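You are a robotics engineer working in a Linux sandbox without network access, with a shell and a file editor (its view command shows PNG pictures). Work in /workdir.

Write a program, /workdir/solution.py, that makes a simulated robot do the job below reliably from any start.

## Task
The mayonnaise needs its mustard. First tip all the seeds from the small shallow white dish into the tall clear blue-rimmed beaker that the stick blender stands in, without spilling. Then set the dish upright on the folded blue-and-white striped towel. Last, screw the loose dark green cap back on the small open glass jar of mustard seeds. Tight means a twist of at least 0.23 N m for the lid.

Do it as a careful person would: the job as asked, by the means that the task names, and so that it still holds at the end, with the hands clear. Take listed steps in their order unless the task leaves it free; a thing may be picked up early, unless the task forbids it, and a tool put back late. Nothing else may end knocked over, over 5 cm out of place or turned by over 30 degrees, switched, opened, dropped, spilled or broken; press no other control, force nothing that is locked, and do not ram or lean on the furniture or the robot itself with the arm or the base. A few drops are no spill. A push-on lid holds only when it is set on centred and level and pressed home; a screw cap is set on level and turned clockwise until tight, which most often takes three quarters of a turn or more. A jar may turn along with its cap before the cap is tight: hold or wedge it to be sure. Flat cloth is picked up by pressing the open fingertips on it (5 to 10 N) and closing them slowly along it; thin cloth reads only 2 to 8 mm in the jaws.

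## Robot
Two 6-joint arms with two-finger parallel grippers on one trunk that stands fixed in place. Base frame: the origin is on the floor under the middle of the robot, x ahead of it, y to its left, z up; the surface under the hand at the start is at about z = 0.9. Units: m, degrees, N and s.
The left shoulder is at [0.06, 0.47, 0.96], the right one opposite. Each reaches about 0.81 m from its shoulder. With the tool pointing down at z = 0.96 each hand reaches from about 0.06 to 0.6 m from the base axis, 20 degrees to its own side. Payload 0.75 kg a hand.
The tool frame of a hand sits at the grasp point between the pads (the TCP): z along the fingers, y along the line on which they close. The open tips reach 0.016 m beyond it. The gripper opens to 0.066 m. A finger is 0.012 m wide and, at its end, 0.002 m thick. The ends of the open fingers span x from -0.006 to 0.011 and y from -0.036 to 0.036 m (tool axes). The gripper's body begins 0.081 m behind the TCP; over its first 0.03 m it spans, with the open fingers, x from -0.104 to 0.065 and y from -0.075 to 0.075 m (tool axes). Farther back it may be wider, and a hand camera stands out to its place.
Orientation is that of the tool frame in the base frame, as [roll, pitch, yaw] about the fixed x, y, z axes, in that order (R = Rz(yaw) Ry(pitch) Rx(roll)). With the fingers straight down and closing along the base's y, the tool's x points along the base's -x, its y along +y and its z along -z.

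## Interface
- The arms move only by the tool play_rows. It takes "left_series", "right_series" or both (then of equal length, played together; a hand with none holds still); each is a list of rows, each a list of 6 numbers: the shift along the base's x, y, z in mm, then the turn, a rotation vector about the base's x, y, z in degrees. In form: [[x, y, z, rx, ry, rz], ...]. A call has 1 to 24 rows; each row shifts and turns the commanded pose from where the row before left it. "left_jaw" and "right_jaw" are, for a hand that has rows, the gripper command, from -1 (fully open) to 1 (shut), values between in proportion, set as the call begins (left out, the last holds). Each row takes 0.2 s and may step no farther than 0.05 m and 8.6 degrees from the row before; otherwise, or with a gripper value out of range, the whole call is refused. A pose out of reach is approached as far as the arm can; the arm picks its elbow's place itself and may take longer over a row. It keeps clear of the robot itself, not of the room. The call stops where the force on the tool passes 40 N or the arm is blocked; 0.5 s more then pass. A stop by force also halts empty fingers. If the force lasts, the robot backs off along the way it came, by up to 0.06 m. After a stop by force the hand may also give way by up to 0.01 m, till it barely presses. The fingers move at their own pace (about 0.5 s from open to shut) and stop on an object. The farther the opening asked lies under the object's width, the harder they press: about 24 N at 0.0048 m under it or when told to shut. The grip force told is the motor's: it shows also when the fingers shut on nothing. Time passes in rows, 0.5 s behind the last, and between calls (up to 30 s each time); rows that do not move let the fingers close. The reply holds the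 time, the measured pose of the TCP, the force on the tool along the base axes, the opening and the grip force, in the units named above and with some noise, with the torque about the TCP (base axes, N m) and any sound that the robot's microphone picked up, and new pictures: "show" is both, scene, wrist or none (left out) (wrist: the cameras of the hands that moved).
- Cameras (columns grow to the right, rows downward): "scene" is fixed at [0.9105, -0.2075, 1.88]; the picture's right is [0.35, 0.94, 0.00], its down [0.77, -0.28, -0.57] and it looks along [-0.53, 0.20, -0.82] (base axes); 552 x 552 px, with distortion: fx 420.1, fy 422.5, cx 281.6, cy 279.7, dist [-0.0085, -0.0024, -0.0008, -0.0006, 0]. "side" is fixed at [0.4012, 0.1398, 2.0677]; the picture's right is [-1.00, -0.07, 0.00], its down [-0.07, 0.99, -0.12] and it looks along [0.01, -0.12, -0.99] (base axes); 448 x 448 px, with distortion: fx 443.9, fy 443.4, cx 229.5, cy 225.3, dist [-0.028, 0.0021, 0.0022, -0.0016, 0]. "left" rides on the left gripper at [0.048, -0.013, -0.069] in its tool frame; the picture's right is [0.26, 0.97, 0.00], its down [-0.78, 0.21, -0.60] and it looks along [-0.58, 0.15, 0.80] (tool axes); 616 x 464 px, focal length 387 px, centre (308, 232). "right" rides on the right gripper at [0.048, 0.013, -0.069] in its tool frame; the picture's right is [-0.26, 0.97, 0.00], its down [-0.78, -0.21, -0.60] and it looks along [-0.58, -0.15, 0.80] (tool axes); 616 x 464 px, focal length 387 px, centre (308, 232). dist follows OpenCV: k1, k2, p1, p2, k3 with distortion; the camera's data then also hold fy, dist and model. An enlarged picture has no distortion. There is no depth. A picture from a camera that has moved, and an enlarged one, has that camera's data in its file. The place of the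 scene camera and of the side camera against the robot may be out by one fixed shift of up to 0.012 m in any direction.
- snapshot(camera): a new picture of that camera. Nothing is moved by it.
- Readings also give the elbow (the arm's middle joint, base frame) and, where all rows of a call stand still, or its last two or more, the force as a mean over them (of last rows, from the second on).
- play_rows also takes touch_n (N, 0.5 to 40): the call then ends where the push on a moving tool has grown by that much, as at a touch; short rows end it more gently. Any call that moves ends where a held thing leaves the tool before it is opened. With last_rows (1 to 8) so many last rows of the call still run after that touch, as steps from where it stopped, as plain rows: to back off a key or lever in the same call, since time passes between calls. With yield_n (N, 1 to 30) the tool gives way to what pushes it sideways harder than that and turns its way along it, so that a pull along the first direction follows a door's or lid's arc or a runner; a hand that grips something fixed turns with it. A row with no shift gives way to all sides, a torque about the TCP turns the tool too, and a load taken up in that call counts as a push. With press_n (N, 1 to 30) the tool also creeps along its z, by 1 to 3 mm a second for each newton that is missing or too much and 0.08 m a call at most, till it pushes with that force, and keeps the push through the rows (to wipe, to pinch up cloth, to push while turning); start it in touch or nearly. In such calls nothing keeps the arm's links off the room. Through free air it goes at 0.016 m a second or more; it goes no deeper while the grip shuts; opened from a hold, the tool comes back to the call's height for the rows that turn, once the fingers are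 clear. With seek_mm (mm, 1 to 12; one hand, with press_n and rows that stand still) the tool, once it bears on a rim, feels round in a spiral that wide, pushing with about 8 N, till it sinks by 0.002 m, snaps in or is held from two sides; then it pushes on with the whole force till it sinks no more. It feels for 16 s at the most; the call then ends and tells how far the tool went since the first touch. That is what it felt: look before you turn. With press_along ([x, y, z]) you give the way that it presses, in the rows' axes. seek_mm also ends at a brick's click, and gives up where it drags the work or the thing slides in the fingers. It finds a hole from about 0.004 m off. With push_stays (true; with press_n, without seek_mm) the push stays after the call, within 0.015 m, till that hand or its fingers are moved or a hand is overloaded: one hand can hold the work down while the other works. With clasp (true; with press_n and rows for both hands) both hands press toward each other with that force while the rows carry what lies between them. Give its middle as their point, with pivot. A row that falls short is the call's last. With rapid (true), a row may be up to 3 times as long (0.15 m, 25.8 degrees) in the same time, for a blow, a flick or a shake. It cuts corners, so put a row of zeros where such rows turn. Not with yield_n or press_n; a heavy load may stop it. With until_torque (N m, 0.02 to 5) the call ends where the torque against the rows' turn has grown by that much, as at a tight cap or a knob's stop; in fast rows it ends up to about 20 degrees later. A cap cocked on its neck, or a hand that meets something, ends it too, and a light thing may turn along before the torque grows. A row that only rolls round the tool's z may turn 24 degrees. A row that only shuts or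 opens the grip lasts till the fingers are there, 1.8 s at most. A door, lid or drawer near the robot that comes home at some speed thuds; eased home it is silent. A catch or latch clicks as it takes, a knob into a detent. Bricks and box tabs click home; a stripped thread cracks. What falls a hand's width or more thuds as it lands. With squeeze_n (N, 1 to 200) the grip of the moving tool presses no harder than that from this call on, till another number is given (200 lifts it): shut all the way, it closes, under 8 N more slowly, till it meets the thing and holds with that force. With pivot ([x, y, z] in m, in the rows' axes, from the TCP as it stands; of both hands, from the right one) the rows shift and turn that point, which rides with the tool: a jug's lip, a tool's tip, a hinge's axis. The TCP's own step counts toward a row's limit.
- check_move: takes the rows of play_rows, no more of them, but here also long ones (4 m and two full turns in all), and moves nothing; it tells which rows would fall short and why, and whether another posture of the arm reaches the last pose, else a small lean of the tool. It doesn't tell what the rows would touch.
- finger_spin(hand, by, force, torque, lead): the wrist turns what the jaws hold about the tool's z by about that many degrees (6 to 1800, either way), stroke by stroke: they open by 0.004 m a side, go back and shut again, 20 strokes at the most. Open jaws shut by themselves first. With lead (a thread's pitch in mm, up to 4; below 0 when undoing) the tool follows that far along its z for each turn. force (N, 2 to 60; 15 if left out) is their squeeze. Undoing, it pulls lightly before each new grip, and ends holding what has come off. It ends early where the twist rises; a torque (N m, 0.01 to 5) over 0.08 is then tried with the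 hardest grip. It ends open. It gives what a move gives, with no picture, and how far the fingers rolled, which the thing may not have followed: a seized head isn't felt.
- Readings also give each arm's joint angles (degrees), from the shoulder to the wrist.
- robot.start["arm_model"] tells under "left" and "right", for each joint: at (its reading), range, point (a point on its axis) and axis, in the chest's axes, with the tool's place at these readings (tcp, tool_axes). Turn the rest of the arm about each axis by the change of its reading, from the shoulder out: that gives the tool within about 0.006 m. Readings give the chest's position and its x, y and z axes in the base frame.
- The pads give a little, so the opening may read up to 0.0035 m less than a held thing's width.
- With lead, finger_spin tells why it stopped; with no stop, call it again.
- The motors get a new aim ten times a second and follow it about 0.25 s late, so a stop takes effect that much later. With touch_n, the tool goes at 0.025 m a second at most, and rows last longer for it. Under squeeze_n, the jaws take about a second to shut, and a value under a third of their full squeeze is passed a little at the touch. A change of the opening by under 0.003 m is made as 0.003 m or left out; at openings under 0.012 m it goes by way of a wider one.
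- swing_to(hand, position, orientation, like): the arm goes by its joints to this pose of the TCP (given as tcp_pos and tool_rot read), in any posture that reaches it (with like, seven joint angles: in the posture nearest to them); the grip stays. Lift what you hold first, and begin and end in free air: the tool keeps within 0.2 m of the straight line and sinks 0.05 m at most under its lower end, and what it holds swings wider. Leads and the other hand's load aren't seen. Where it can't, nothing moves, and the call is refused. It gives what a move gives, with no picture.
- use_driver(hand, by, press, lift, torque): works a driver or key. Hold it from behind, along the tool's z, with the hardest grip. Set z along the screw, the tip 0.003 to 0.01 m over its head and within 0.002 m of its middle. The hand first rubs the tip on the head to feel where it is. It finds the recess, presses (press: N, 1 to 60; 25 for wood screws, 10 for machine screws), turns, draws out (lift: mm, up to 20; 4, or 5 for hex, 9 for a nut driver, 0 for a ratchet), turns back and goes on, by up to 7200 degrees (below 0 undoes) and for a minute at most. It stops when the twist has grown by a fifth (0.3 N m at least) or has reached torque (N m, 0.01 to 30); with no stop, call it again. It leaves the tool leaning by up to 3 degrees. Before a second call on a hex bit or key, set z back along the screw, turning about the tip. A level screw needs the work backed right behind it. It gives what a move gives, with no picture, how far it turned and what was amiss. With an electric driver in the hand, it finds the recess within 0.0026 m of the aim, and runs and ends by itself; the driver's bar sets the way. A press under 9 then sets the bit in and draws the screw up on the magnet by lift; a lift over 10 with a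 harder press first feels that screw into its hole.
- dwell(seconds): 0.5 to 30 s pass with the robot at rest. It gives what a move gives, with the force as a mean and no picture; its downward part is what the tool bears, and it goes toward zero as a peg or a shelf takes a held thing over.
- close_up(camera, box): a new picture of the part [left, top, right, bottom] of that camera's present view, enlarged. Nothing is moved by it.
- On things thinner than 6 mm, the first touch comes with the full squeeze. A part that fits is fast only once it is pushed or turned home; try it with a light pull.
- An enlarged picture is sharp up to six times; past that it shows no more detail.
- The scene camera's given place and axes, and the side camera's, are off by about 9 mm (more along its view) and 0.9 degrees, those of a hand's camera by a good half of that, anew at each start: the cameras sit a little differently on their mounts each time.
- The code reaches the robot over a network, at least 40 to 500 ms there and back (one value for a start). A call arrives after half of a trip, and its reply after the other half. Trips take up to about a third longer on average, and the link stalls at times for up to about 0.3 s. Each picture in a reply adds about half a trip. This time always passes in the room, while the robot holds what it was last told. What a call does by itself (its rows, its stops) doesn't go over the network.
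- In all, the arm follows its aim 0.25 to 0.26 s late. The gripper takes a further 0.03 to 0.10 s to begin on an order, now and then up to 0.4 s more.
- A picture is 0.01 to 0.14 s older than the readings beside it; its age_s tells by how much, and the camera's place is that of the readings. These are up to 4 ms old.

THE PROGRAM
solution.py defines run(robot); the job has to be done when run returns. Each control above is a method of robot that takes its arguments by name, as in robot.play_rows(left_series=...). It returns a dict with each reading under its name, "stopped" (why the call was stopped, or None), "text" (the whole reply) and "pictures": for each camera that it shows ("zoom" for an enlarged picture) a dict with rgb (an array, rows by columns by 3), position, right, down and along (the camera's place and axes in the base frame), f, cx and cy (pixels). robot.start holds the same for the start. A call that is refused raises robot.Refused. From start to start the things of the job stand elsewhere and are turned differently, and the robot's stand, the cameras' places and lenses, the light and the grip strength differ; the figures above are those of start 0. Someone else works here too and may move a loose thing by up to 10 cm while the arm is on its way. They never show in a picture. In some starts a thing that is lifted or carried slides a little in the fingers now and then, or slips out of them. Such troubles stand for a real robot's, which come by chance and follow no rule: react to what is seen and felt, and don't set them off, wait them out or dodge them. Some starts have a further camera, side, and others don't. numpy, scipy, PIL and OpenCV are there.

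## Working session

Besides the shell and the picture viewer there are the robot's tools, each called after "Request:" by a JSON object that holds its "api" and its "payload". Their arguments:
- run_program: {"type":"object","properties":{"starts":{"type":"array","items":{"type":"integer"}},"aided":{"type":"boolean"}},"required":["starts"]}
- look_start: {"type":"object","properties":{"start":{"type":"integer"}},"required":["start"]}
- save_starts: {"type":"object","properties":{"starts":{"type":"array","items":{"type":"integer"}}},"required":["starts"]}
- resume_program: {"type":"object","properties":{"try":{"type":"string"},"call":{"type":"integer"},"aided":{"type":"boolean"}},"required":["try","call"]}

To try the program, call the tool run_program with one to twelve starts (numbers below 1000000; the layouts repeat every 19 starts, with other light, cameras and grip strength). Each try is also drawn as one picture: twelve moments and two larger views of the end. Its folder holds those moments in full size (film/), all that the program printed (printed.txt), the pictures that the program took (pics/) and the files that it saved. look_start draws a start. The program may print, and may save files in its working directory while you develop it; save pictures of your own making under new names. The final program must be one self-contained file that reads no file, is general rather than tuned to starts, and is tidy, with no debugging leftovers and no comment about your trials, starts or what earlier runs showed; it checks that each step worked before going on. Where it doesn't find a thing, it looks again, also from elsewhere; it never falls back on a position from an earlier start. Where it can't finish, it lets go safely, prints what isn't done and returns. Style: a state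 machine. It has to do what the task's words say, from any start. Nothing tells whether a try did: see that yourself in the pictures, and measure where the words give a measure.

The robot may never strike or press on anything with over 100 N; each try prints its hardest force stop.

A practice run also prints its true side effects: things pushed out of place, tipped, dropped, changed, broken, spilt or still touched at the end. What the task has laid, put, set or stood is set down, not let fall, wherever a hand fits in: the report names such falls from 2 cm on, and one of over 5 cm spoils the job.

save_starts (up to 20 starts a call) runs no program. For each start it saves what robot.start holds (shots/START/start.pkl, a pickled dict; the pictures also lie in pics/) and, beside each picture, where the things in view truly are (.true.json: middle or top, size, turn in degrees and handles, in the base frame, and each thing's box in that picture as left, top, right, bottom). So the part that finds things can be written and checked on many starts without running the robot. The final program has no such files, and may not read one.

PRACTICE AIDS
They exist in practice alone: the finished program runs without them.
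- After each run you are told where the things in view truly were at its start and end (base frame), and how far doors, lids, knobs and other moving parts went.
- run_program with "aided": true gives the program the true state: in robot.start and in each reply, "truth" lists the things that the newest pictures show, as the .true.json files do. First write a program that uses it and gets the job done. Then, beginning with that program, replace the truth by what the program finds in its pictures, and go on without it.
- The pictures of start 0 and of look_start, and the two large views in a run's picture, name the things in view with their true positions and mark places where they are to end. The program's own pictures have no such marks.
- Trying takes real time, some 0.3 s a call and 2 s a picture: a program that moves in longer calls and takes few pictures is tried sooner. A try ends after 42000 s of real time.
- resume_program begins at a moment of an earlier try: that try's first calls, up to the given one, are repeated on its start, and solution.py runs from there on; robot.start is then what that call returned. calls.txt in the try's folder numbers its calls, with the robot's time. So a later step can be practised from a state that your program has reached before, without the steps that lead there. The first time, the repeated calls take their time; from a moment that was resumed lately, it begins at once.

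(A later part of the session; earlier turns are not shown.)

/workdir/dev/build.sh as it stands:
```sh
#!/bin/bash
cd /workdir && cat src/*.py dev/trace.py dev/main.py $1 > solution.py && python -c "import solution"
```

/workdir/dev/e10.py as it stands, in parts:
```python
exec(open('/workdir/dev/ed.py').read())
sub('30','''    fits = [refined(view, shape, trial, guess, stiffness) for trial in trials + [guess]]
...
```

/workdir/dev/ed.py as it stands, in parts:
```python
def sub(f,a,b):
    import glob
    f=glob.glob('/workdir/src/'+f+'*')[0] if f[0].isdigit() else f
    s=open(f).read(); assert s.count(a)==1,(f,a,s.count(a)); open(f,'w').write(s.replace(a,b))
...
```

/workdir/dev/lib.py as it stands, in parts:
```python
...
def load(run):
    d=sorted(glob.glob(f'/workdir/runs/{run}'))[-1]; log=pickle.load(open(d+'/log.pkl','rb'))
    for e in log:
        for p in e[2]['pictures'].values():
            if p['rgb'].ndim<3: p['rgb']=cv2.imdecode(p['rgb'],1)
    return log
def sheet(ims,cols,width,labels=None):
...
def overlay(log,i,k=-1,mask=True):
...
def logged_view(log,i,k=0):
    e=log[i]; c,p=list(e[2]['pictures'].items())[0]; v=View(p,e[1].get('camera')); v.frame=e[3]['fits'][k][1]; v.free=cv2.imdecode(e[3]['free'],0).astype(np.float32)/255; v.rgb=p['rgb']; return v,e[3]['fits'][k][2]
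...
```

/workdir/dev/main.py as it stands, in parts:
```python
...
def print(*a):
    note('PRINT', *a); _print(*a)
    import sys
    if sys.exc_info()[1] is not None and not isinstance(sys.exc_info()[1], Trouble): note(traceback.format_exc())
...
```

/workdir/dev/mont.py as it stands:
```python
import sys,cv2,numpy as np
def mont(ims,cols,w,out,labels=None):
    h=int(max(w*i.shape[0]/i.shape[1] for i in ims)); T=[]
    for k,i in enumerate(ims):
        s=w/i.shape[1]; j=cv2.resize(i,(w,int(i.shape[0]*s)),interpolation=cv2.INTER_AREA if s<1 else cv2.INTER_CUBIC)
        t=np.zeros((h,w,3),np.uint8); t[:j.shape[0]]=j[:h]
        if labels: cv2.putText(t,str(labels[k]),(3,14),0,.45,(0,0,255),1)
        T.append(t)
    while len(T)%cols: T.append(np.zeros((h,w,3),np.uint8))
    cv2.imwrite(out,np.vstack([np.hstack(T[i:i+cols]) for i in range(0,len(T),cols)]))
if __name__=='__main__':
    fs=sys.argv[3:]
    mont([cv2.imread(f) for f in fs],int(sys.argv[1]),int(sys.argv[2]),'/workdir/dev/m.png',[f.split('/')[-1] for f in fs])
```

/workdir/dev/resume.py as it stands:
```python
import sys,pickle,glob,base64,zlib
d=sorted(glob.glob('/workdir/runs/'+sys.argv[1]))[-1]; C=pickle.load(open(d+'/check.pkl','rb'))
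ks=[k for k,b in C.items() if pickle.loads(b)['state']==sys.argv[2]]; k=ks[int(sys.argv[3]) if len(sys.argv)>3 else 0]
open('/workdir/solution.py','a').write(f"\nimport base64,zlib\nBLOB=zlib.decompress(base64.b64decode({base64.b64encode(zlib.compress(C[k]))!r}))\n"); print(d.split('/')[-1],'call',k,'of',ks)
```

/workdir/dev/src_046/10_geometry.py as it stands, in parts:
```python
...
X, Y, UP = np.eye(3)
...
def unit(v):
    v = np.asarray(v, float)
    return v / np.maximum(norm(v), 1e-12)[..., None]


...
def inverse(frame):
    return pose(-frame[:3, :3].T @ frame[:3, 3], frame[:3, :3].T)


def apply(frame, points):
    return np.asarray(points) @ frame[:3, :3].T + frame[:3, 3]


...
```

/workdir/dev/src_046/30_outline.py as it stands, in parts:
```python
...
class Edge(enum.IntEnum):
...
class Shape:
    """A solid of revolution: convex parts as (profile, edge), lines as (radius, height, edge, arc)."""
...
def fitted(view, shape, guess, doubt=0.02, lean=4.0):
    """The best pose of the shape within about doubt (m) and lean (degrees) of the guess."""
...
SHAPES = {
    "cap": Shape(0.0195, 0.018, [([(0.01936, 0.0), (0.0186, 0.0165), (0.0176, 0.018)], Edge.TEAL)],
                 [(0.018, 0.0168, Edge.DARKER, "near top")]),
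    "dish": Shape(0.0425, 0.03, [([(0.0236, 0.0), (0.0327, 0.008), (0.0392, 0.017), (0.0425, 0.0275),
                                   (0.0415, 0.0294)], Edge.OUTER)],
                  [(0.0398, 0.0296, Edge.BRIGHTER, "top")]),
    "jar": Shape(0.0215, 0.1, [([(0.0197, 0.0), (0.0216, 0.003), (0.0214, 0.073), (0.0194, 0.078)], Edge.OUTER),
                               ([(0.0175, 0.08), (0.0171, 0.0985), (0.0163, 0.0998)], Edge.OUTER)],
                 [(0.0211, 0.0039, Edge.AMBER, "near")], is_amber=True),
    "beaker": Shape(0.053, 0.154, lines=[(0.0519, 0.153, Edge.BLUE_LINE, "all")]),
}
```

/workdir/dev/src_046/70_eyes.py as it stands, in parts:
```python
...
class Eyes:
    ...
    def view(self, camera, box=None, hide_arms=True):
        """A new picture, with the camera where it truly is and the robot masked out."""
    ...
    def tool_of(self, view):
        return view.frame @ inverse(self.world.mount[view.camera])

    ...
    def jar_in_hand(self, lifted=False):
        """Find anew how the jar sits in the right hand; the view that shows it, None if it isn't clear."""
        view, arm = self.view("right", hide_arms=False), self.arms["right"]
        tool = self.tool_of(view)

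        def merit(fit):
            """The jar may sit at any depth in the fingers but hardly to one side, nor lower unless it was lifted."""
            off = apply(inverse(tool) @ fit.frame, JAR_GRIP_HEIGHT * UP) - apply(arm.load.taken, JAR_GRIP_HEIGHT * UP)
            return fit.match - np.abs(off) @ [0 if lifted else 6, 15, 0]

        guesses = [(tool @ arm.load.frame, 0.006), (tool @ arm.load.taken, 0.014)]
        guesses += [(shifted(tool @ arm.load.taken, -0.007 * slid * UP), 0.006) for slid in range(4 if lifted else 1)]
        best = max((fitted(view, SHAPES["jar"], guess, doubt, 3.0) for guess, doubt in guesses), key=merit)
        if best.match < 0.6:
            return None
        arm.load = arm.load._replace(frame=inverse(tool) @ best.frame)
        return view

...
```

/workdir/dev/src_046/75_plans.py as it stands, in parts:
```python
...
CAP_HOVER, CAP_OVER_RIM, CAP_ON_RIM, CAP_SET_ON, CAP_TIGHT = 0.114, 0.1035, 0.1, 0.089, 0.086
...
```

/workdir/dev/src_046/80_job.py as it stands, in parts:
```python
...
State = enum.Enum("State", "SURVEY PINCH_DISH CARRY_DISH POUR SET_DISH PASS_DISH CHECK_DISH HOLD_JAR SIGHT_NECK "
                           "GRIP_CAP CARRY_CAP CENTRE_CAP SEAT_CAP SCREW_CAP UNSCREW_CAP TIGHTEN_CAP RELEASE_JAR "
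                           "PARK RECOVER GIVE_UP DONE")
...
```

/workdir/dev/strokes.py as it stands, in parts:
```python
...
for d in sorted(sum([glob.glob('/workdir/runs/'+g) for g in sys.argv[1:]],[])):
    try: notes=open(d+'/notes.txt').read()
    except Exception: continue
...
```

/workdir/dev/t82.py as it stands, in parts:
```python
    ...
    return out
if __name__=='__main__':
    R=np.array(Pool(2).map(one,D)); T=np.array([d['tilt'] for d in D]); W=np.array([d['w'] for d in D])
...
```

```bash
cd /workdir && cat > dev/t90.py <<'E'
exec(open('/workdir/dev/lib.py').read())
log=load('047_start89')
ims=[]
for i in (232,240,304):
    print(i,len(log[i][3]['fits']),[round(f[5],2) for f in log[i][3]['fits']])
    k=int(np.argmax([f[5] for f in log[i][3]['fits']]))
    ims.append(overlay(log,i,k))
log=load('047_start88')
for i in (107,232,256):
    k=int(np.argmax([f[5] for f in log[i][3]['fits']]))
    ims.append(overlay(log,i,k))
sheet(ims,3,616)
E
python dev/t90.py; cat dev/main.py | head -120; grep -n "CAP_SET_ON\b" src/7[05]* src/50* | head; grep -n "SHAPES" src/* | grep -v 'SHAPES\[' 
```

```text
232 6 [np.float64(0.76), np.float64(0.74), np.float64(0.75), np.float64(0.81), np.float64(0.83), np.float64(0.85)]
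240 3 [np.float64(0.77), np.float64(0.82), np.float64(0.77)]
304 6 [np.float64(0.79), np.float64(0.77), np.float64(0.76), np.float64(0.8), np.float64(0.79), np.float64(0.78)]

def _fmt(n):
    t = TRUE.get(n)
    return f"{t['centre']} yaw {t['yaw']:.0f} tilt {t.get('tilt')}" if t else ''
def _wrap(cls, name, before=None, after=None):
    f = getattr(cls, name)
    def g(self, *a, **k):
        if before: before(self, *a, **k)
        r = f(self, *a, **k)
        if after: after(self, r, *a, **k)
        return r
    setattr(cls, name, g)
for _s in State:
    if hasattr(Job, _s.name.lower()): _wrap(Job, _s.name.lower(), lambda self, _n=_s.name: (note('=====', _n, 't', self.link.readings['clock']), _checkpoint(self, _n)))
FITS = []
CHECK = {}
def _checkpoint(job, name):
    d = dict(state=name, world=job.world.__dict__, true=TRUE, readings={k: v for k, v in job.link.readings.items() if k not in ('pictures', 'truth')},
             arms={h: {k: (tuple(v) if isinstance(v, tuple) else v) for k, v in a.__dict__.items() if k not in ('link', 'world')} for h, a in job.arms.items()},
             job={k: v for k, v in job.__dict__.items() if not isinstance(v, (Link, World, Arm, Eyes)) and k != 'arms'}, dish_arm=job.dish_arm.hand,
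             eyes={k: v for k, v in job.eyes.__dict__.items() if k not in ('link', 'world', 'arms', 'fixed')}, cams=list(job.eyes.fixed))
    CHECK[len(LOG) - 1] = pickle.dumps(d)
def _restore(robot, blob):
    d = pickle.loads(blob)
    class R:
        Refused = robot.Refused
        def __getattr__(s, k): return getattr(robot, k)
    r = R(); r.start = dict(d['readings'], pictures={c: robot.snapshot(camera=c)['pictures'][c] for c in d['cams'] + ['left']})
    r.start['pictures']['right'] = r.start['pictures']['left']
    job = Job(r); job.world.__dict__.update(d['world']); job.__dict__.update(d['job']); job.eyes.__dict__.update(d['eyes']); TRUE.update(d['true'])
    for h, a in job.arms.items():
        a.__dict__.update(d['arms'][h]); a.load = a.load and Load(*a.load)
    if not isinstance(job.world.lean_votes, dict): job.world.lean_votes = {c: job.world.lean_votes for c in ('scene', 'side', 'left')}
    job.dish_arm = job.arms[d['dish_arm']]; job.first = State[d['state']]
    note('RESUMED; extra calls', len(d['cams']) + 1)
    return job
BLOB = None
_fitted, _towel_fit = fitted, towel_fit
def fitted(view, shape, guess, *a):
    f = _fitted(view, shape, guess, *a); FITS.append(f)
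    LOG[-1][3].setdefault('fits', []).append(([n for n, s in SHAPES.items() if s is shape][0], view.frame.copy(), guess, a, f.frame, f.match, f.shown)); LOG[-1][3]['free'] = cv2.imencode('.png', (view.free * 255).astype(np.uint8))[1]
    return f
_fih = fitted_in_hand
def fitted_in_hand(view, shape, guess, *a):
    f = _fih(view, shape, guess, *a); FITS.append(f)
    LOG[-1][3].setdefault('fits', []).append(([n for n, s in SHAPES.items() if s is shape][0], view.frame.copy(), guess, a, f.frame, f.match, f.shown)); LOG[-1][3]['free'] = cv2.imencode('.png', (view.free * 255).astype(np.uint8))[1]
    return f
def towel_fit(view, guess):
    f = _towel_fit(view, guess); FITS.append(f); return f
_STACK = []; _CHI = [0]
def _t_before(self, name, view, fit, moved):
    _CHI[0] = f"chi {self._surprise(self._loosened(name) if moved else self.doubt, *self._sighting(name, view, fit)):.0f}" + (' MOVED' if moved and name in self.frames else '')
_wrap(World, 'take_in', _t_before)
def _s_after(self, r, name, view, guess, doubt):
    f = FITS[_STACK.pop()]; t = TRUE.get(name)
    p = self.world.place(name) if r else f.place
    note('see' if r else '  no', name, view.camera, f'm{f.match:.2f} s{f.shown:.2f} c{colour_share(view, name, f.frame):.2f}', ((p[:2] - t['centre'][:2]) * 1e3).round(1) if t else p.round(3), _CHI[0]); _CHI[0] = ''
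_wrap(Eyes, 'sighted', lambda *a: _STACK.append(len(FITS)), _s_after)
def _l_after(self, r, arm, view=None):
    f = FITS[-1]; n = arm.load.name; w = arm.tool @ arm.load.frame
    note('held', n, f'm{f.match:.2f} s{f.shown:.2f} w{arm.width*1e3:.1f} F{arm.reading("grip_force"):.0f}', f'tip {tipping_of(arm.load):.0f}' if n == 'dish' else (arm.load.frame[:3, 3] * 1e3).round(1), apply(w, SHAPES[n].height / 2 * UP).round(3), f'tilt {angle_between(w[:3, 2], UP):.0f} |', _fmt(n))
_wrap(Eyes, 'load_seen', None, _l_after)
def _rel():
    c, j = TRUE.get('cap'), TRUE.get('jar')
    return f"| true {((np.array(c['centre']) - j['centre']) * 1e3).round() + [0, 0, 41]} tilt {c.get('tilt')} rel yaw {wrapped(c['yaw'] - j['yaw']):.0f} jar yaw {j['yaw']:.0f} tilt {j.get('tilt')} z {j['centre'][2]}" if c and j else ''
JOB = []
_wrap(Job, '__init__', lambda self, r: JOB.append(self))
def _c_after(self, r, guess):
    f = max(FITS[-2:], key=lambda f: f.match)
    note('on jar' if r is not None else 'not on jar', f'm{f.match:.2f} s{f.shown:.2f}', ((f.place - guess[:3, 3] + CAP_SET_ON * UP) * 1e3).round(1), f'tilt {angle_between(f.axis, UP):.1f} turned {JOB[-1].turned:.0f} sunk {JOB[-1].sunk*1e3:.1f}', _rel())
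_wrap(Eyes, 'cap_near', None, _c_after)
_mo = mouth_offset
def mouth_offset(view, point):
    r = _mo(view, point); f = FITS[-1]
    LOG[-1][3]['mouth'] = dict(point=point, r=r, true=pickle.dumps(TRUE), left=inverse(JOB[-1].sighted_jar()) @ JOB[-1].left.held, cap=JOB[-1].left.held)
    note('mouth', (r[0][:2] * 1e3).round(1), f'clear {r[1]:.2f} jar m{f.match:.2f} s{f.shown:.2f}', np.degrees(f.axis[:2]).round(1), f'z {f.place[2]:.4f}'); return r
def _b_after(self, r, *a, **k):
    NOTES.pop(); f = FITS[-1]; note('cap at', (r * 1e3).round(1), f'm{f.match:.2f} tilt {tilt_of(self.left.held):.0f} in hand', (self.left.load.frame[:3, 3] * 1e3).round(1), _rel())
_wrap(Job, 'cap_over_jar', None, _b_after)
_wrap(Arm, 'stir', lambda self, r: note('stir', r * 1e3))
def _tw(self, r):
    c, j = TRUE.get('cap'), TRUE.get('jar'); t = f' {r:.2f}' + (f"({wrapped(c['yaw'] - j['yaw']):.0f},{j['yaw']:.0f})" if c and j else '')
    if ' twist ' in NOTES[-1]: NOTES[-1] += t
    else: note('twist' + t)
_wrap(Job, 'twist', None, _tw)
def _sl(self, r, arm):
    note('seeds left', r); LOG[-1][3]['seeds'] = dict(cam=inverse(arm.load.frame) @ self.world.mount[arm.hand], tool=inverse(arm.load.frame), width=arm.width)
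_wrap(Eyes, 'seeds_left', None, _sl)
_wrap(Eyes, 'calibrate', None, lambda self, r, arm: note('mount', arm.hand, change_between(self.nominal[arm.hand], self.world.mount[arm.hand])))
_LAG = []
def _st_after(self, r, *a, **k):
    d = norm(change_between(*tool_pose(self.hand, np.array([self.joints_read + self.trailing * SLACK + _LAG[-1], self.aim])))[:3])
    if d > 0.009: note('windup', self.hand, round(d * 1e3))
_wrap(Arm, 'settle', lambda self, *a, **k: _LAG.append(self.aim - self.trailing * SLACK - self.joints_read), _st_after)
_wrap(Job, 'line_up', lambda self, arm, name, *a: note('line up', name))
def _jb(self, r, views):
    note('neck', r, f'counter {self.world.counter_z:.4f}', *[f'm{f.match:.2f} s{f.shown:.2f} {((f.place - r) * 1e3).round(1) if r is not None else f.place}' for f in FITS[-3:]])
_wrap(Eyes, 'jar_below', None, _jb)
def _jh(self, r, **k):
    a = self.arms['right']; f = max(FITS[-6 if k else -3:], key=lambda f: f.match); FITS.append(f)
    if not JOB[-1].left.load: note('jar in hand', f'm{f.match:.2f}', ((apply(a.load.frame, .064 * UP) - apply(a.load.taken, .064 * UP)) * 1e3).round(1), f'z {a.held[2,3]:.4f} tool {a.tool[2,3]:.4f}', k or '', _fmt('jar'))
_wrap(Eyes, 'jar_in_hand', None, _jh)
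_print = print
def print(*a):
    note('PRINT', *a); _print(*a)
    import sys
    if sys.exc_info()[1] is not None and not isinstance(sys.exc_info()[1], Trouble): note(traceback.format_exc())
_run = run
def run(robot):
    try: (lambda j: j.run(j.__dict__.pop('first')))(_restore(robot, BLOB)) if BLOB else _run(robot)
    except Exception: note(traceback.format_exc()); _print('CRASH')
    try:
        e = JOB[-1].eyes
        for c in e.fixed: e.enlarged(c, e.world.place('beaker') + .03 * UP, .13)
        e.enlarged('scene', np.array([.47, .08, .92]), .25)
    except Exception: note(traceback.format_exc())
    note('END', *[f'\n   {n} {_fmt(n)}' for n in THINGS if n in TRUE])
    finish(); pickle.dump(CHECK, open('check.pkl', 'wb'))
src/75_plans.py:10:CAP_HOVER, CAP_OVER_RIM, CAP_ON_RIM, CAP_SET_ON, CAP_TIGHT = 0.114, 0.1035, 0.1, 0.089, 0.086
src/30_outline.py:230:SHAPES = {
```

View /workdir/dev/m.png

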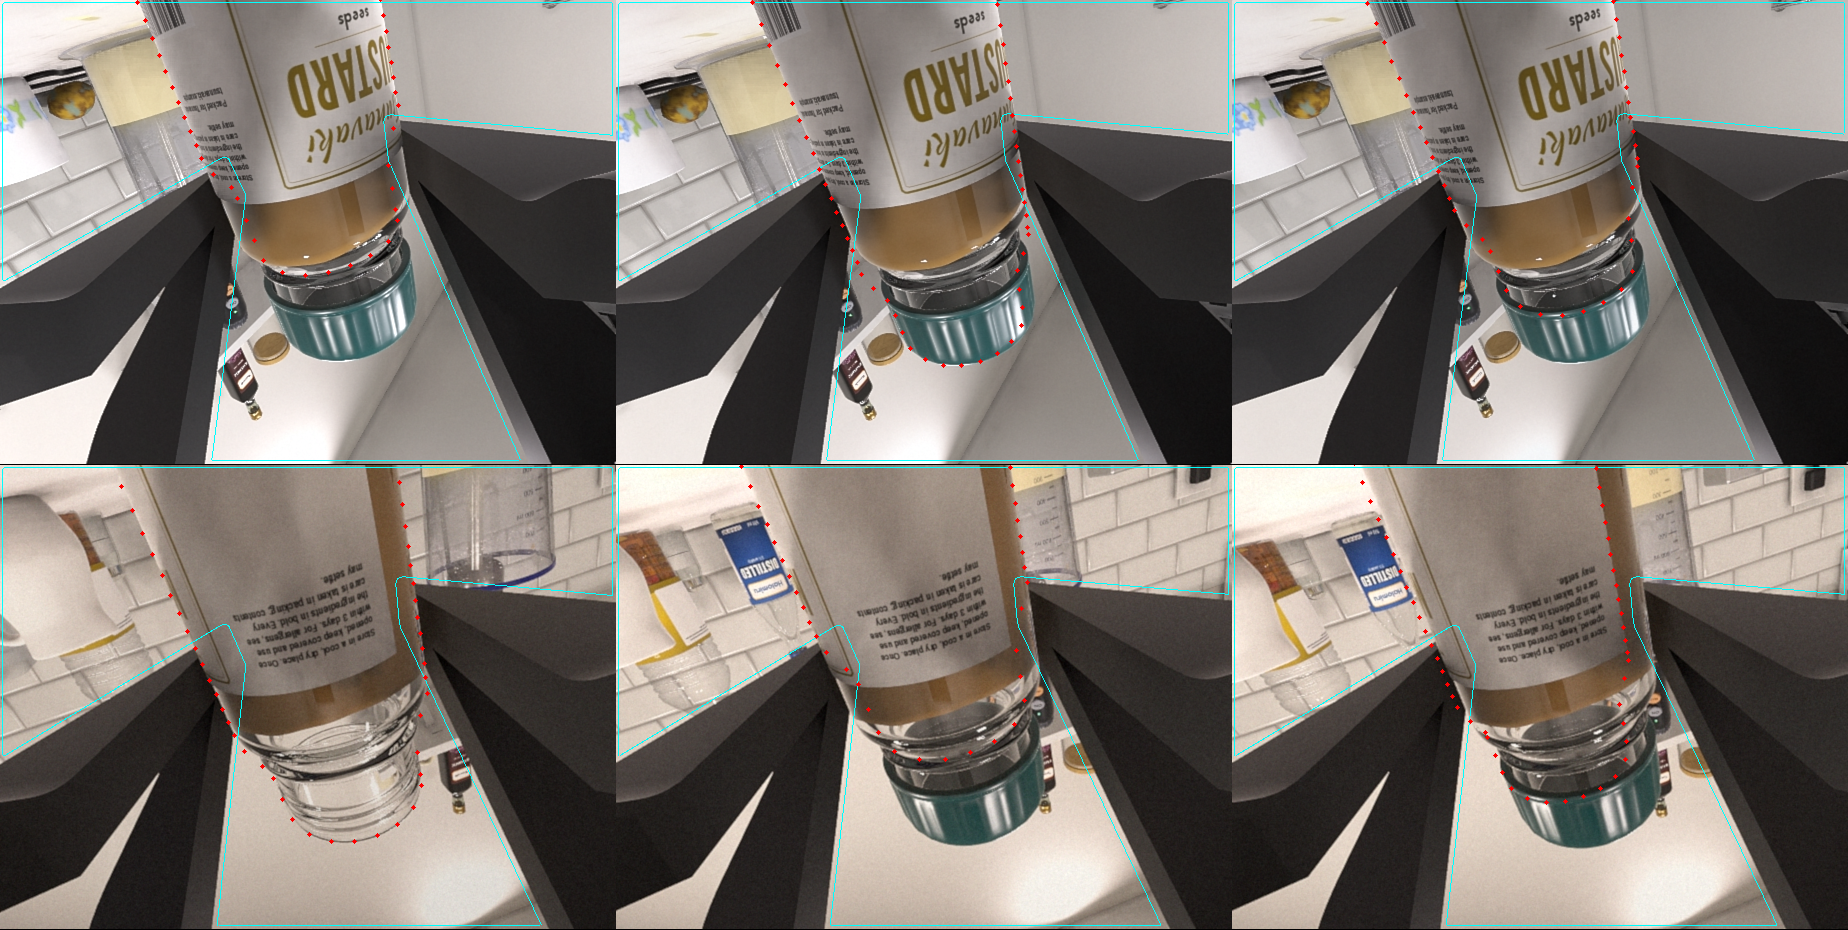

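```bash
cd /workdir; grep -n 'SHAPES\["jar"\]\|SHAPES\[name\]\|jar_in_hand' src/* | cut -c1-170; sed -n 1,139p src/70_eyes.py
```

```text
src/70_eyes.py:63:            fit = fitted(view, SHAPES[name], pose([*guess[:2], world.counter_z + world.support(name, guess)]), doubt)
src/70_eyes.py:90:            places.insert(0, foot_at_height(view, fitted(view, SHAPES[name], pose(last), 0.12, 1.0), 0.02, last[2]))
src/70_eyes.py:121:        fit = fitted_in_hand(view, SHAPES[name], taken, pinch, *PLAY[name])
src/70_eyes.py:128:            tipped = max((fitted(view, SHAPES[name], guess, 0.012, 8.0) for guess in guesses),
src/70_eyes.py:140:    def jar_in_hand(self, lifted=False):
src/70_eyes.py:152:        best = max((fitted(view, SHAPES["jar"], guess, doubt, 3.0) for guess, doubt in guesses), key=merit)
src/70_eyes.py:160:        view = self.jar_in_hand()
src/70_eyes.py:164:        view.hide_hull(apply(jar, SHAPES["jar"].parts[1][0]), 3)
src/70_eyes.py:176:        fits = {view: fitted(view, SHAPES["jar"], self.world.frames["jar"], 0.012, 0.2) for view in views}
src/80_job.py:95:            expected = apply(inverse(arm.tool), self.world.place(name) + SHAPES[name].height / 2 * UP)
src/80_job.py:98:            if norm(apply(arm.tool, expected) - SHAPES[name].height / 2 * UP - self.world.place(name)) < 0.004:
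src/80_job.py:407:        self.eyes.jar_in_hand()
src/80_job.py:418:            self.eyes.jar_in_hand(lifted=True)
# --------------------------------------------------------------------------------------
# Looking
# --------------------------------------------------------------------------------------

LEAST_COLOUR = {"dish": 0.3, "jar": 0.25, "cap": 0.5, "beaker": 0.15, "towel": 0.0}
LEAST_MATCH = {"dish": 0.85, "jar": 0.7, "cap": 0.8, "beaker": 0.65, "towel": 0.8}
PLAY = {"dish": (0.002, 3.0), "cap": (0.001, 1.5)}    # how far a held thing may sit and lean toward a finger


class Eyes:
    def __init__(self, link, world, arms):
        self.link, self.world, self.arms = link, world, arms
        views = {camera: View(picture, camera) for camera, picture in link.readings["pictures"].items()}
        self.fixed = {camera: views[camera] for camera in ("scene", "side") if camera in views}
        self.nominal = {hand: inverse(arms[hand].tool_read) @ views[hand].given for hand in HANDS}
        world.front = max(counter_front(view) for view in self.fixed.values())

    def calibrate(self, arm):
        shots = []
        for opening in (0.05, FULL_OPENING):
            arm.set_jaws(opening, show="wrist")
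            shots.append((View(self.link.readings["pictures"][arm.hand]), arm.width))
        self.world.mount[arm.hand] = camera_mount(arm.hand, self.nominal[arm.hand], shots)

    def view(self, camera, box=None, hide_arms=True):
        """A new picture, with the camera where it truly is and the robot masked out."""
        if box is None:
            view = View(self.link.call("snapshot", camera=camera)["pictures"][camera], camera)
        else:
            view = View(self.link.call("close_up", camera=camera, box=box)["pictures"]["zoom"], camera)
        if camera in HANDS:
            tool_read = view.given @ inverse(self.nominal[camera])
            view.joints_read = joints_near(camera, self.arms[camera].joints_read, tool_read)
            self.world.change_posture(camera, view.joints_read)
        view.frame = self.world.camera_frame(view)
        for hand, arm in self.arms.items():
            if hand == camera:
                hide_fingers(view, hand, self.tool_of(view), arm.width)
            elif hide_arms:
                view.hide_balls(arm.balls())
        return view

    def tool_of(self, view):
        return view.frame @ inverse(self.world.mount[view.camera])

    def enlarged(self, camera, point, radius):
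        """The part of a fixed camera's view round that point; None if it lies outside."""
        whole = self.fixed[camera]
        whole.frame = self.world.camera_frame(whole)
        middle = whole.project(point)
        if np.any(middle < 5) or np.any(middle > whole.size - 5):
            return None
        half = int(np.clip(radius * whole.scale_at(point), whole.size[0] / 12, whole.size[1] / 3))
        middle = np.clip(middle.astype(int), half, whole.size - half)
        return self.view(camera, np.r_[middle - half, middle + half].tolist())

    def sighted(self, name, view, guess, doubt):
        """Whether the view shows the thing standing near the guess. The world learns from it."""
        world, known = self.world, name in self.world.frames
        if name == "towel":
            fit = towel_fit(view, guess)
        else:
            fit = fitted(view, SHAPES[name], pose([*guess[:2], world.counter_z + world.support(name, guess)]), doubt)
        if known and norm(fit.place - world.place(name)) < (1.3 * doubt if view.camera in HANDS else 0.015):
            # Seen from the side, other upright things have much the jar's outline.
            coloured = name != "jar" or view.camera in self.fixed or colour_share(view, name, fit.frame) > 0.1
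            alike = fit.match > 0.6 and fit.shown > 0.3 and coloured
        else:
            coloured = known and name == "dish" or colour_share(view, name, fit.frame) >= LEAST_COLOUR[name]
            alike = fit.match > LEAST_MATCH[name] - 0.08 * known and fit.shown > 0.5 and coloured
        if not alike:
            return False
        moved = not known or world.seems_moved(name, view, fit)
        if moved and known and view.camera in HANDS:
            # The arm may err instead; a fixed camera can tell.
            moved = not self.spot(name)
        if not world.take_in(name, view, fit, moved):
            return False
        if name == "beaker" and (moved or view.camera not in world.lean_votes):
            world.lean_votes[view.camera] = blender_votes(view, world.place(name), world.leans)
        return True

    def guesses(self, name, view):
        """Where to look for the thing: where it was last, then where its colours or its outline show."""
        places = likely_places(view, name, self.world.counter_z, 5)
        if name not in self.world.frames:
            return places
        last = self.world.place(name)
        if name == "dish" and view.camera in self.fixed:
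            places.insert(0, foot_at_height(view, fitted(view, SHAPES[name], pose(last), 0.12, 1.0), 0.02, last[2]))
        farthest = 0.6 if name == "cap" else 0.2
        return [last] + [place for place in places if 0.015 < norm(place - last) < farthest]

    def spot(self, name, cameras=1):
        """Look for the thing with the fixed cameras, until so many of them have seen it."""
        seen = 0
        for camera in self.fixed:
            whole = self.view(camera)
            for guess in self.guesses(name, whole)[:1 if seen else None]:
                radius, height = FOOTPRINT[name]
                view = whole if name == "towel" else self.enlarged(camera, guess + 0.7 * height * UP, 0.06 + radius)
                if view is not None and self.sighted(name, view, guess, 0.035):
                    seen += 1
                    break
            if seen == cameras:
                break
        return seen > 0

    def glance(self, arm, name, doubt=0.025):
        """Look for the thing with the hand's camera, from where the hand is."""
        view = self.view(arm.hand)
        if arm.load is not None and arm.load.name != name:
            view.hide_hull(SHAPES[arm.load.name].body(self.tool_of(view) @ arm.load.frame))
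        return any(self.sighted(name, view, guess, doubt) for guess in self.guesses(name, view))

    def load_seen(self, arm):
        """Find anew how the held thing sits in the fingers, if it shows there."""
        view, name = self.view(arm.hand, hide_arms=False), arm.load.name
        tool = self.tool_of(view)
        taken, pinch = tool @ arm.load.taken, tool @ pose(FINGERTIP)
        fit = fitted_in_hand(view, SHAPES[name], taken, pinch, *PLAY[name])
        frame = fit.frame if fit.match > 0.4 and fit.shown > 0.1 else tool @ arm.load.frame
        if name == "dish":
            # The dish may also have tipped. If it has prised the fingers apart, it has tipped far.
            prised = arm.width > WALL_WIDTH[1]
            guesses = [turned_about(taken @ pose(-0.003 * UP), pinch[:3, 3], turn(tipping * taken[:3, 1]))
                       for tipping in ((5, 62, 45) if prised else (5,))]
            tipped = max((fitted(view, SHAPES[name], guess, 0.012, 8.0) for guess in guesses),
                         key=lambda other: other.match)
            if tipped.match > max(fit.match + 0.05, 0.66):
                frame = tipped.frame
            if prised and tilt_of(inverse(taken) @ frame) < MOST_TIPPING:
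                frame = guesses[-1]
        arm.load = arm.load._replace(frame=inverse(tool) @ frame)

    def seeds_left(self, arm):
        view = self.view(arm.hand, hide_arms=False)
        return seed_count(view, self.tool_of(view) @ arm.load.frame)
```

```bash
cd /workdir && cat > dev/t91.py <<'E'
exec(open('/workdir/dev/lib.py').read())
import re,os
from multiprocessing import Pool
BODY=[(0.0197, 0.0), (0.0216, 0.003), (0.0214, 0.073), (0.0194, 0.078)]
CAP=[(0.01936, 0.0), (0.0186, 0.0165), (0.0176, 0.018)]
def shut(edge): return Shape(0.0215,0.104,[(BODY,Edge.OUTER),([(r,z+0.086) for r,z in CAP],edge)],is_amber=True)
S={'open':SHAPES['jar'],'outer':shut(Edge.OUTER),'teal':shut(Edge.TEAL)}
def work(d):
    notes=open(d+'/notes.txt').read()
    if 'RELEASE_JAR' not in notes: return []
    part=notes[notes.index('===== RELEASE_JAR'):]
    idx=[(int(m.group(1)),'lifted' in m.group(0)) for m in re.finditer(r'\[(\d+)\] jar in hand.*',part)][:6]
    if not idx: return []
    log=load(os.path.basename(d)); out=[]
    for i,lifted in idx:
        if len(log[i][3].get('fits',[]))<3: continue
        v,_=logged_view(log,i); fits=log[i][3]['fits']; taken=fits[1][2]; row=[]
        for k,sh in S.items():
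            def merit(f):
                off=apply(inverse(taken)@f.frame,.064*UP)-.064*UP
                side=unit(np.cross(UP,apply(inverse(taken),v.frame[:3,3])))
                return f.match-abs(off[2])*(0 if lifted else 6)-15*abs(off@side)
            b=max((fitted(v,sh,f[2],*f[3]) for f in fits),key=merit)
            row+=[b.match,1e3*(apply(inverse(taken)@b.frame,.064*UP)[2]-.064)]
        out.append((os.path.basename(d),i,lifted,row))
    return out
if __name__=='__main__':
    ds=[d for p in ('033','036','037','047') for d in sorted(glob.glob(f'/workdir/runs/{p}_*')) if os.path.exists(d+'/notes.txt')]
    with Pool(4) as p: R=[x for r in p.map(work,ds,1) for x in r]
    for n,i,l,row in R: print(n,i,int(l),' | '.join(f'{row[k]:.2f} {row[k+1]:6.1f}' for k in (0,2,4)))
E
timeout 560 python dev/t91.py 2>&1 | tail -90
```

```text
036_start69 266 1 0.84  -15.4 | 0.93   -2.3 | 0.90   -2.0
036_start69 274 0 0.88   -3.0 | 0.95   -2.4 | 0.95   -2.4
036_start69 278 1 0.87  -25.3 | 0.96   -2.7 | 0.96   -2.7
036_start69 287 0 0.77   -9.7 | 0.84   -1.3 | 0.85   -1.1
036_start69 291 1 0.86  -14.5 | 0.92   -1.9 | 0.93   -1.8
036_start69 293 1 0.82  -17.7 | 0.91   -1.8 | 0.91   -1.0
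036_start70 283 1 0.81  -10.8 | 0.96   -2.9 | 0.95   -2.3
036_start70 291 0 0.75    1.6 | 0.96   -3.4 | 0.94   -2.2
036_start70 294 1 0.85    1.3 | 0.89   -4.0 | 0.92   -3.1
036_start70 296 1 0.86    0.6 | 0.90   -3.9 | 0.90   -2.7
036_start70 298 1 0.82  -23.6 | 0.88   -2.8 | 0.90   -2.3
036_start76 273 1 0.84  -10.5 | 0.95   -2.9 | 0.96   -2.8
036_start76 284 0 0.77    1.9 | 0.99   -3.1 | 0.97   -2.7
036_start76 287 1 0.83  -10.9 | 0.95   -3.3 | 0.94   -3.0
036_start76 295 0 0.80  -11.1 | 0.94   -2.8 | 0.93   -2.7
036_start76 298 1 0.85  -13.1 | 0.96   -3.2 | 0.96   -3.3
036_start76 300 1 0.83  -12.9 | 0.93   -3.0 | 0.94   -2.7
036_start77 240 1 0.86  -24.5 | 0.93   -1.2 | 0.94   -1.4
036_start77 248 0 0.84   -9.9 | 0.98   -1.9 | 0.98   -1.9
036_start77 251 1 0.86  -24.7 | 0.96   -2.5 | 0.95   -2.0
036_start77 259 0 0.76    0.3 | 0.93   -1.8 | 0.94   -1.8
036_start77 263 1 0.78  -22.8 | 0.91   -2.7 | 0.93   -2.2
036_start77 271 0 0.74   -1.0 | 0.87   -1.7 | 0.89   -1.7
036_start80 297 1 0.84  -12.4 | 0.95   -2.2 | 0.94   -1.9
036_start80 305 0 0.83  -10.1 | 0.97   -2.3 | 0.95   -1.6
036_start80 309 1 0.85  -10.1 | 0.94   -2.8 | 0.96   -2.0
036_start80 311 1 0.84    0.3 | 0.94   -2.4 | 0.93   -1.9
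036_start80 313 1 0.85  -22.7 | 0.97   -2.1 | 0.98   -2.0
036_start80 315 1 0.83  -12.2 | 0.89   -2.3 | 0.97   -2.0
037_start78 452 1 0.90   -8.9 | 0.92   -0.5 | 0.93   -0.3
037_start81 289 1 0.88   -8.1 | 0.99   -1.0 | 0.97   -0.5
047_start88 232 1 0.74  -21.2 | 0.87   -1.8 | 0.86   -0.7
047_start88 241 0 0.73    3.6 | 0.90   -1.2 | 0.93   -1.0
047_start88 245 1 0.84  -21.3 | 0.91   -3.7 | 0.97   -1.3
047_start88 256 0 0.66    4.1 | 0.89   -1.7 | 0.89   -1.1
047_start88 259 1 0.76  -10.0 | 0.85   -2.0 | 0.87   -1.2
047_start88 270 0 0.72    1.5 | 0.83   -0.7 | 0.84   -0.6
047_start89 232 1 0.85  -23.8 | 0.90   -2.5 | 0.95   -2.1
047_start89 240 0 0.82    4.4 | 0.88   -2.4 | 0.92   -2.1
047_start89 244 1 0.82  -20.2 | 0.92   -2.1 | 0.91   -2.5
047_start89 252 0 0.77    3.9 | 0.89   -2.6 | 0.92   -2.3
047_start89 256 1 0.83  -23.8 | 0.91   -2.8 | 0.92   -1.8
047_start89 264 0 0.79    1.8 | 0.88   -2.2 | 0.91   -2.3
047_start95 268 1 0.87  -11.7 | 0.93   -2.0 | 0.95   -2.3
047_start95 276 0 0.83   -0.7 | 0.90   -2.2 | 0.90   -2.1
047_start95 279 1 0.85  -15.1 | 0.86   -2.6 | 0.88   -2.1
047_start95 288 0 0.86  -10.8 | 0.94   -2.1 | 0.96   -2.2
047_start95 291 1 0.89  -10.8 | 0.93   -2.7 | 0.97   -2.8
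047_start95 293 1 0.88  -10.5 | 0.92   -2.8 | 0.95   -2.3
047_start96 235 1 0.86   -8.4 | 0.95   -0.0 | 0.96    0.1
```

```bash
cd /workdir && cat > /tmp/e.py <<'E'
exec(open('dev/ed.py').read())
sub('30','''SHAPES = {
    "cap": Shape(0.0195, 0.018, [([(0.01936, 0.0), (0.0186, 0.0165), (0.0176, 0.018)], Edge.TEAL)],
                 [(0.018, 0.0168, Edge.DARKER, "near top")]),''','''CAP_PROFILE = np.array([(0.01936, 0.0), (0.0186, 0.0165), (0.0176, 0.018)])
JAR_PROFILE = np.array([(0.0197, 0.0), (0.0216, 0.003), (0.0214, 0.073), (0.0194, 0.078)])
NECK_PROFILE = np.array([(0.0175, 0.08), (0.0171, 0.0985), (0.0163, 0.0998)])
CAP_TIGHT = 0.086    # the height of a tight cap's edge over the jar's foot

SHAPES = {
    "cap": Shape(0.0195, 0.018, [(CAP_PROFILE, Edge.TEAL)], [(0.018, 0.0168, Edge.DARKER, "near top")]),''')
sub('30','''    "jar": Shape(0.0215, 0.1, [([(0.0197, 0.0), (0.0216, 0.003), (0.0214, 0.073), (0.0194, 0.078)], Edge.OUTER),
                               ([(0.0175, 0.08), (0.0171, 0.0985), (0.0163, 0.0998)], Edge.OUTER)],
                 [(0.0211, 0.0039, Edge.AMBER, "near")], is_amber=True),
''','''    "jar": Shape(0.0215, 0.1, [(JAR_PROFILE, Edge.OUTER), (NECK_PROFILE, Edge.OUTER)],
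                 [(0.0211, 0.0039, Edge.AMBER, "near")], is_amber=True),
    "capped jar": Shape(0.0215, 0.104, [(JAR_PROFILE, Edge.OUTER), (CAP_PROFILE + [0, CAP_TIGHT], Edge.TEAL)],
                        is_amber=True),
''')
sub('75','CAP_HOVER, CAP_OVER_RIM, CAP_ON_RIM, CAP_SET_ON, CAP_TIGHT = 0.114, 0.1035, 0.1, 0.089, 0.086','CAP_HOVER, CAP_OVER_RIM, CAP_ON_RIM, CAP_SET_ON = 0.114, 0.1035, 0.1, 0.089')
sub('70','def jar_in_hand(self, lifted=False):','def jar_in_hand(self, capped=False, lifted=False):')
sub('70','''        view, arm = self.view("right", hide_arms=False), self.arms["right"]
        tool = self.tool_of(view)
''','''        view, arm = self.view("right", hide_arms=False), self.arms["right"]
        tool, shape = self.tool_of(view), SHAPES["capped jar" if capped else "jar"]
''')
sub('70','best = max((fitted(view, SHAPES["jar"], guess, doubt, 3.0)','best = max((fitted(view, shape, guess, doubt, 3.0)')
sub('80','        self.eyes.jar_in_hand()\n','        self.eyes.jar_in_hand(self.cap_is_on)\n')
sub('80','self.eyes.jar_in_hand(lifted=True)','self.eyes.jar_in_hand(self.cap_is_on, lifted=True)')
E
python /tmp/e.py; sed -i 's/def _jh(self, r, \*\*k):/def _jh(self, r, *_a, **k):/' dev/main.py; python dev/lint.py; sed -n 5,14p src/75_plans.py; grep -n CAP_TIGHT src/*; sed -n 310,362p src/80_job.py
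```

```text
unused ['__init__']
undefined set()
2269 lines
ALL_ROUND = np.arange(-180.0, 180.0, 10.0)
WALL_SLOPE, PINCH_DEPTH, PINCH_OPENING = 70.0, 0.0205, 0.022
WALL_WIDTH = (0.006, 0.0125)    # how far the dish's curved wall keeps the fingers apart in a firm pinch
JAR_GRIP_HEIGHT = 0.064
# The cap's lower edge above the jar's foot.
CAP_HOVER, CAP_OVER_RIM, CAP_ON_RIM, CAP_SET_ON = 0.114, 0.1035, 0.1, 0.089
STROKE, THREAD_PITCH = 120.0, 0.003
FULL_TILT, MOST_TIPPING = 116.0, 22.0
ROLLING = UP + 0.8 * X    # the way that the pinched rim goes, in the dish's frame, as the dish rolls onto its far side

src/30_outline.py:233:CAP_TIGHT = 0.086    # the height of a tight cap's edge over the jar's foot
src/30_outline.py:242:    "capped jar": Shape(0.0215, 0.104, [(JAR_PROFILE, Edge.OUTER), (CAP_PROFILE + [0, CAP_TIGHT], Edge.TEAL)],
src/75_plans.py:163:    heights = np.array([CAP_TIGHT, CAP_HOVER])[:, None] * UP
        self.check_pinch(arm)
        self.eyes.spot("towel")
        towel = self.world.place("towel")
        inward = unit((SHOULDER[arm.hand] - towel) * [1, 1, 0])
        places = [towel + TOWEL_HEIGHT * UP + off * inward for off in np.linspace(0, 0.028, 5)]
        q, place = way_to_set_down(self.room(arm, ["towel"]), places, arm.load.frame, arm.joints)
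        if q is None:
            return State.PASS_DISH
        arm.travel(self.room(arm), q)
        self.check_load(arm)
        if self.has_moved(arm, "towel"):
            return State.SET_DISH
        self.put_down(arm, place, droop_of(arm.load) if tipping_of(arm.load) > MOST_TIPPING else 0.0)
        arm.rise(0.045)
        return State.CHECK_DISH

    def pass_dish(self):
        """Leave the dish where the other hand can take it."""
        arm = self.dish_arm
        self.set_aside(arm, lambda places: np.max([norm(places - shoulder) for shoulder in SHOULDER.values()], axis=0))
        arm.rise(0.045)
        return self.change_hands()

    def dish_is_on_towel(self):
        self.eyes.spot("towel")
        return norm((self.world.place("dish") - self.world.place("towel"))[:2]) < 0.04

    def check_dish(self):
        self.inspect(self.dish_arm, "dish")
        self.go_to_rest(self.dish_arm)
        self.dish_is_set = self.dish_is_on_towel()
        if not self.dish_is_set:
            return State.PINCH_DISH
        return State.PARK if self.cap_is_tight else State.HOLD_JAR

    # ---- The jar and its cap ----

    def best_hold(self):
        """The nearest place to the jar's own where the right hand can hold it for the left, and how."""
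        here, options = self.world.place("jar"), []
        home = here if self.jar_home is None else self.jar_home
        holding = self.room(self.right, ["jar"], FULL_OPENING)
        for distance in np.arange(0, 0.22, 0.015):
            for place in here + distance * heading(ALL_ROUND[::2] if distance else ALL_ROUND[:1]):
                gaps = self.world.gaps_round("jar", np.linspace(here, place, 9))
                if gaps.min() >= min(gaps[0], 0.012):
                    options += [(cost + self.capping_cost(place, q[2]) + 25 * distance + (distance > 0),
                                 place, side, q[0]) for cost, side, q in ways_to_hold_jar(holding, here, place, home)]
            best = min(options, key=lambda option: option[0], default=[np.inf])
            if best[0] < 25 * distance + 3.5:
                break
        if not np.isfinite(best[0]):
            raise Trouble("the jar can't be held where both hands reach it")
```

```bash
cd /workdir && for d in runs/03[367]_* runs/047_*; do [ -f $d/notes.txt ] && echo "$(basename $d) $(grep ===== $d/notes.txt | awk '{print $3}' | sort | uniq -c | awk '($1>1 && $2!="SCREW_CAP") || $1>4 {printf "%s:%s ",$2,$1}')"; done
```

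```text
033_start59 
033_start60 CARRY_DISH:2 PINCH_DISH:2 RECOVER:2 
033_start61 CENTRE_CAP:5 PINCH_DISH:2 SEAT_CAP:5 SET_DISH:2 
033_start62 HOLD_JAR:11 PINCH_DISH:2 RECOVER:10 SET_DISH:2 
033_start63 HOLD_JAR:2 PINCH_DISH:2 SET_DISH:2 
033_start64 
033_start65 CARRY_DISH:2 PINCH_DISH:2 
033_start66 
033_start67 
033_start68 PASS_DISH:2 PINCH_DISH:3 SET_DISH:3 
036_start69 CENTRE_CAP:2 PINCH_DISH:2 RELEASE_JAR:4 SEAT_CAP:2 SET_DISH:2 
036_start70 PINCH_DISH:3 RELEASE_JAR:2 SET_DISH:2 
036_start71 CENTRE_CAP:2 PINCH_DISH:2 SEAT_CAP:2 SET_DISH:2 
036_start72 
036_start73 CARRY_DISH:2 PINCH_DISH:2 
036_start74 
036_start75 CARRY_DISH:2 CENTRE_CAP:2 PINCH_DISH:2 SEAT_CAP:2 
036_start76 CARRY_DISH:3 PINCH_DISH:2 RELEASE_JAR:3 SET_DISH:2 
036_start77 PINCH_DISH:2 RELEASE_JAR:5 SET_DISH:2 
036_start78 CARRY_DISH:3 PINCH_DISH:2 SET_DISH:2 
036_start79 CARRY_DISH:2 PINCH_DISH:2 
036_start80 CENTRE_CAP:4 PINCH_DISH:2 RELEASE_JAR:2 SEAT_CAP:4 SET_DISH:2 
037_start78 CENTRE_CAP:3 HOLD_JAR:11 RECOVER:10 SEAT_CAP:3 
037_start81 CENTRE_CAP:2 PINCH_DISH:3 SEAT_CAP:2 SET_DISH:2 
037_start82 
037_start83 PINCH_DISH:2 SET_DISH:2 
037_start84 
037_start85 
037_start86 PINCH_DISH:2 
037_start87 PINCH_DISH:2 SET_DISH:2 
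047_start78 
047_start88 CENTRE_CAP:2 RELEASE_JAR:12 SEAT_CAP:2 
047_start89 PINCH_DISH:2 RELEASE_JAR:21 SET_DISH:2 
047_start90 PINCH_DISH:3 SET_DISH:2 
047_start91 
047_start92 CARRY_DISH:3 PINCH_DISH:2 
047_start93 CARRY_DISH:2 PINCH_DISH:2 
047_start94 
047_start95 PINCH_DISH:3 RELEASE_JAR:3 SET_DISH:2 
047_start96 PINCH_DISH:2 SET_DISH:2 
```

```bash
cd /workdir && grep -n "capped" src/* | cut -c1-150; dev/build.sh; python dev/resume.py 047_start89 RELEASE_JAR 0; wc -l solution.py
```

```text
src/30_outline.py:242:    "capped jar": Shape(0.0215, 0.104, [(JAR_PROFILE, Edge.OUTER), (CAP_PROFILE + [0, CAP_TIGHT], Edge.TEAL)],
src/70_eyes.py:140:    def jar_in_hand(self, capped=False, lifted=False):
src/70_eyes.py:143:        tool, shape = self.tool_of(view), SHAPES["capped jar" if capped else "jar"]
047_start89 call 226 of [226, 240, 252, 264, 276, 288, 300, 312, 324, 335, 347, 362, 373, 387, 398, 410, 426, 438, 449, 460, 474]
2423 solution.py
```

Request:
{"api": "resume_program", "payload": {"try": "047_start89", "call": 226}}

```text
start 89: the program ran to its end; ended at 482 s after 27 calls; force stops 0; side effects: none; picture: runs/048_start89/film.png
truly, at the start (base frame, m): dish of mustard seeds middle [0.477, 0.125, 0.915], turned -180.0 degrees; blending beaker middle [0.643, 0.228, 0.977], turned -90.0 degrees; folded tea towel middle [0.339, -0.244, 0.908], turned 174.0 degrees; mustard seed jar middle [0.362, -0.004, 0.95], turned -80.0 degrees; lid middle [0.42, 0.2, 0.909], turned -90.0 degrees; double base unit drawer middle [0.478, -0.337, 0.778], slid to 0.0 (shut 0.0, open 0.475); top drawer middle [0.479, 0.315, 0.78], slid to 0.0 (shut 0.0, open 0.475)
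truly, at the end (base frame, m): dish of mustard seeds middle [0.336, -0.234, 0.932], turned 140.0 degrees; blending beaker middle [0.643, 0.228, 0.977], turned -90.0 degrees; folded tea towel middle [0.341, -0.243, 0.908], turned 174.0 degrees; mustard seed jar middle [0.366, 0.001, 0.95], turned -79.0 degrees; double base unit drawer middle [0.478, -0.337, 0.778], slid to 0.0 (shut 0.0, open 0.475)
truly, parts that move: double base unit drawer slides from 0 (shut) to 475 (open) mm: 0 at the start, 0 to 0 on the way, 0 at the end; top drawer slides from 0 (shut) to 475 (open) mm: 0 at the start, 0 to 0 on the way, 0 at the end; blender turbo key slides from 0 (shut) to 2 (open) mm: -0 at the start, -0 to -0 on the way, -0 at the end; blender on key slides from 0 (shut) to 2 (open) mm: -0 at the start, -0 to -0 on the way, -0 at the end; speed dial turns from 0 (shut) to 160 (open) degrees: 0 at the start, 0 to 0 on the way, 0 at the end; socket switch turns from -9 (shut) to 9 (open) degrees: 9 at the start, 9 to 9 on the way, 9 at the end; second drawer slides from 0 (shut) to 475 (open) mm: 0 at the start, 0 to 0 on the way, 0 at the end; third drawer slides from 0 (shut) to 475 (open) mm: 0 at the start, 0 to 0 on the way, 0 at the end
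Done: tipping all the seeds into the beaker.
Done: setting the dish on the towel.
Done: screwing the cap tight.
```

```bash
cd /workdir; cut -c1-150 runs/048_start89/notes.txt | head -30; python dev/lint.py; rm -rf dev/src_048; cp -r src dev/src_048; cat src/*.py > solution.py; python -c "import ast;ast.parse(open('solution.py').read());print('ok')"; md5sum solution.py; sed -n 1,40p solution.py; grep -n -i "open(\|pickle\|truth\|debug\|todo\|start [0-9]\|imwrite" solution.py | head
```

```text
[0] RESUMED; extra calls 3
[0] ===== RELEASE_JAR t 435.700
[6] jar in hand m0.93 [ 1.9 -0.6 -0.1] z 0.9077 tool 0.9747 {'lifted': True} 
[8] jar in hand m0.93 [ 1.9 -0.6 -0. ] z 0.9100 tool 0.9769 {'lifted': True} 
[10] jar in hand m0.84 [ 1.7 -0.6  0.1] z 0.9116 tool 0.9784 {'lifted': True} 
[15] ===== PARK t 469.900
[20] see dish scene m0.99 s1.00 c0.00 [ 0.334 -0.234  0.918] chi 2
[21] see towel scene m0.60 s0.98 c0.26 [ 0.331 -0.242  0.902] chi 0
[21] PRINT Done: tipping all the seeds into the beaker.
[21] PRINT Done: setting the dish on the towel.
[21] PRINT Done: screwing the cap tight.
[24] END
unused ['__init__']
undefined set()
2269 lines
ok
00049d54d470237723e9834ba564a30d  solution.py
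"""Tip the seeds into the beaker, set the dish on the towel and screw the cap on the jar.

The job is the state machine at the end of this file. The parts before it find the things by their colours and
outlines, keep track of their places and of the robot's own errors, and plan and play the arms' moves.
"""

import collections
import enum
import itertools

import cv2
import numpy as np
from scipy.ndimage import gaussian_filter1d
from scipy.optimize import least_squares
from scipy.spatial.transform import Rotation

# --------------------------------------------------------------------------------------
# Geometry. A pose is a 4 x 4 matrix; lengths are in metres and angles in degrees.
# --------------------------------------------------------------------------------------

X, Y, UP = np.eye(3)
COUNTER_Z = 0.9


def norm(v):
    return np.linalg.norm(v, axis=-1)


def unit(v):
    v = np.asarray(v, float)
    return v / np.maximum(norm(v), 1e-12)[..., None]


def heading(azimuth):
    a = np.radians(azimuth)
    return np.stack([np.cos(a), np.sin(a), np.zeros_like(a)], -1)


def azimuth_of(v):
    return np.degrees(np.arctan2(v[1], v[0]))
```

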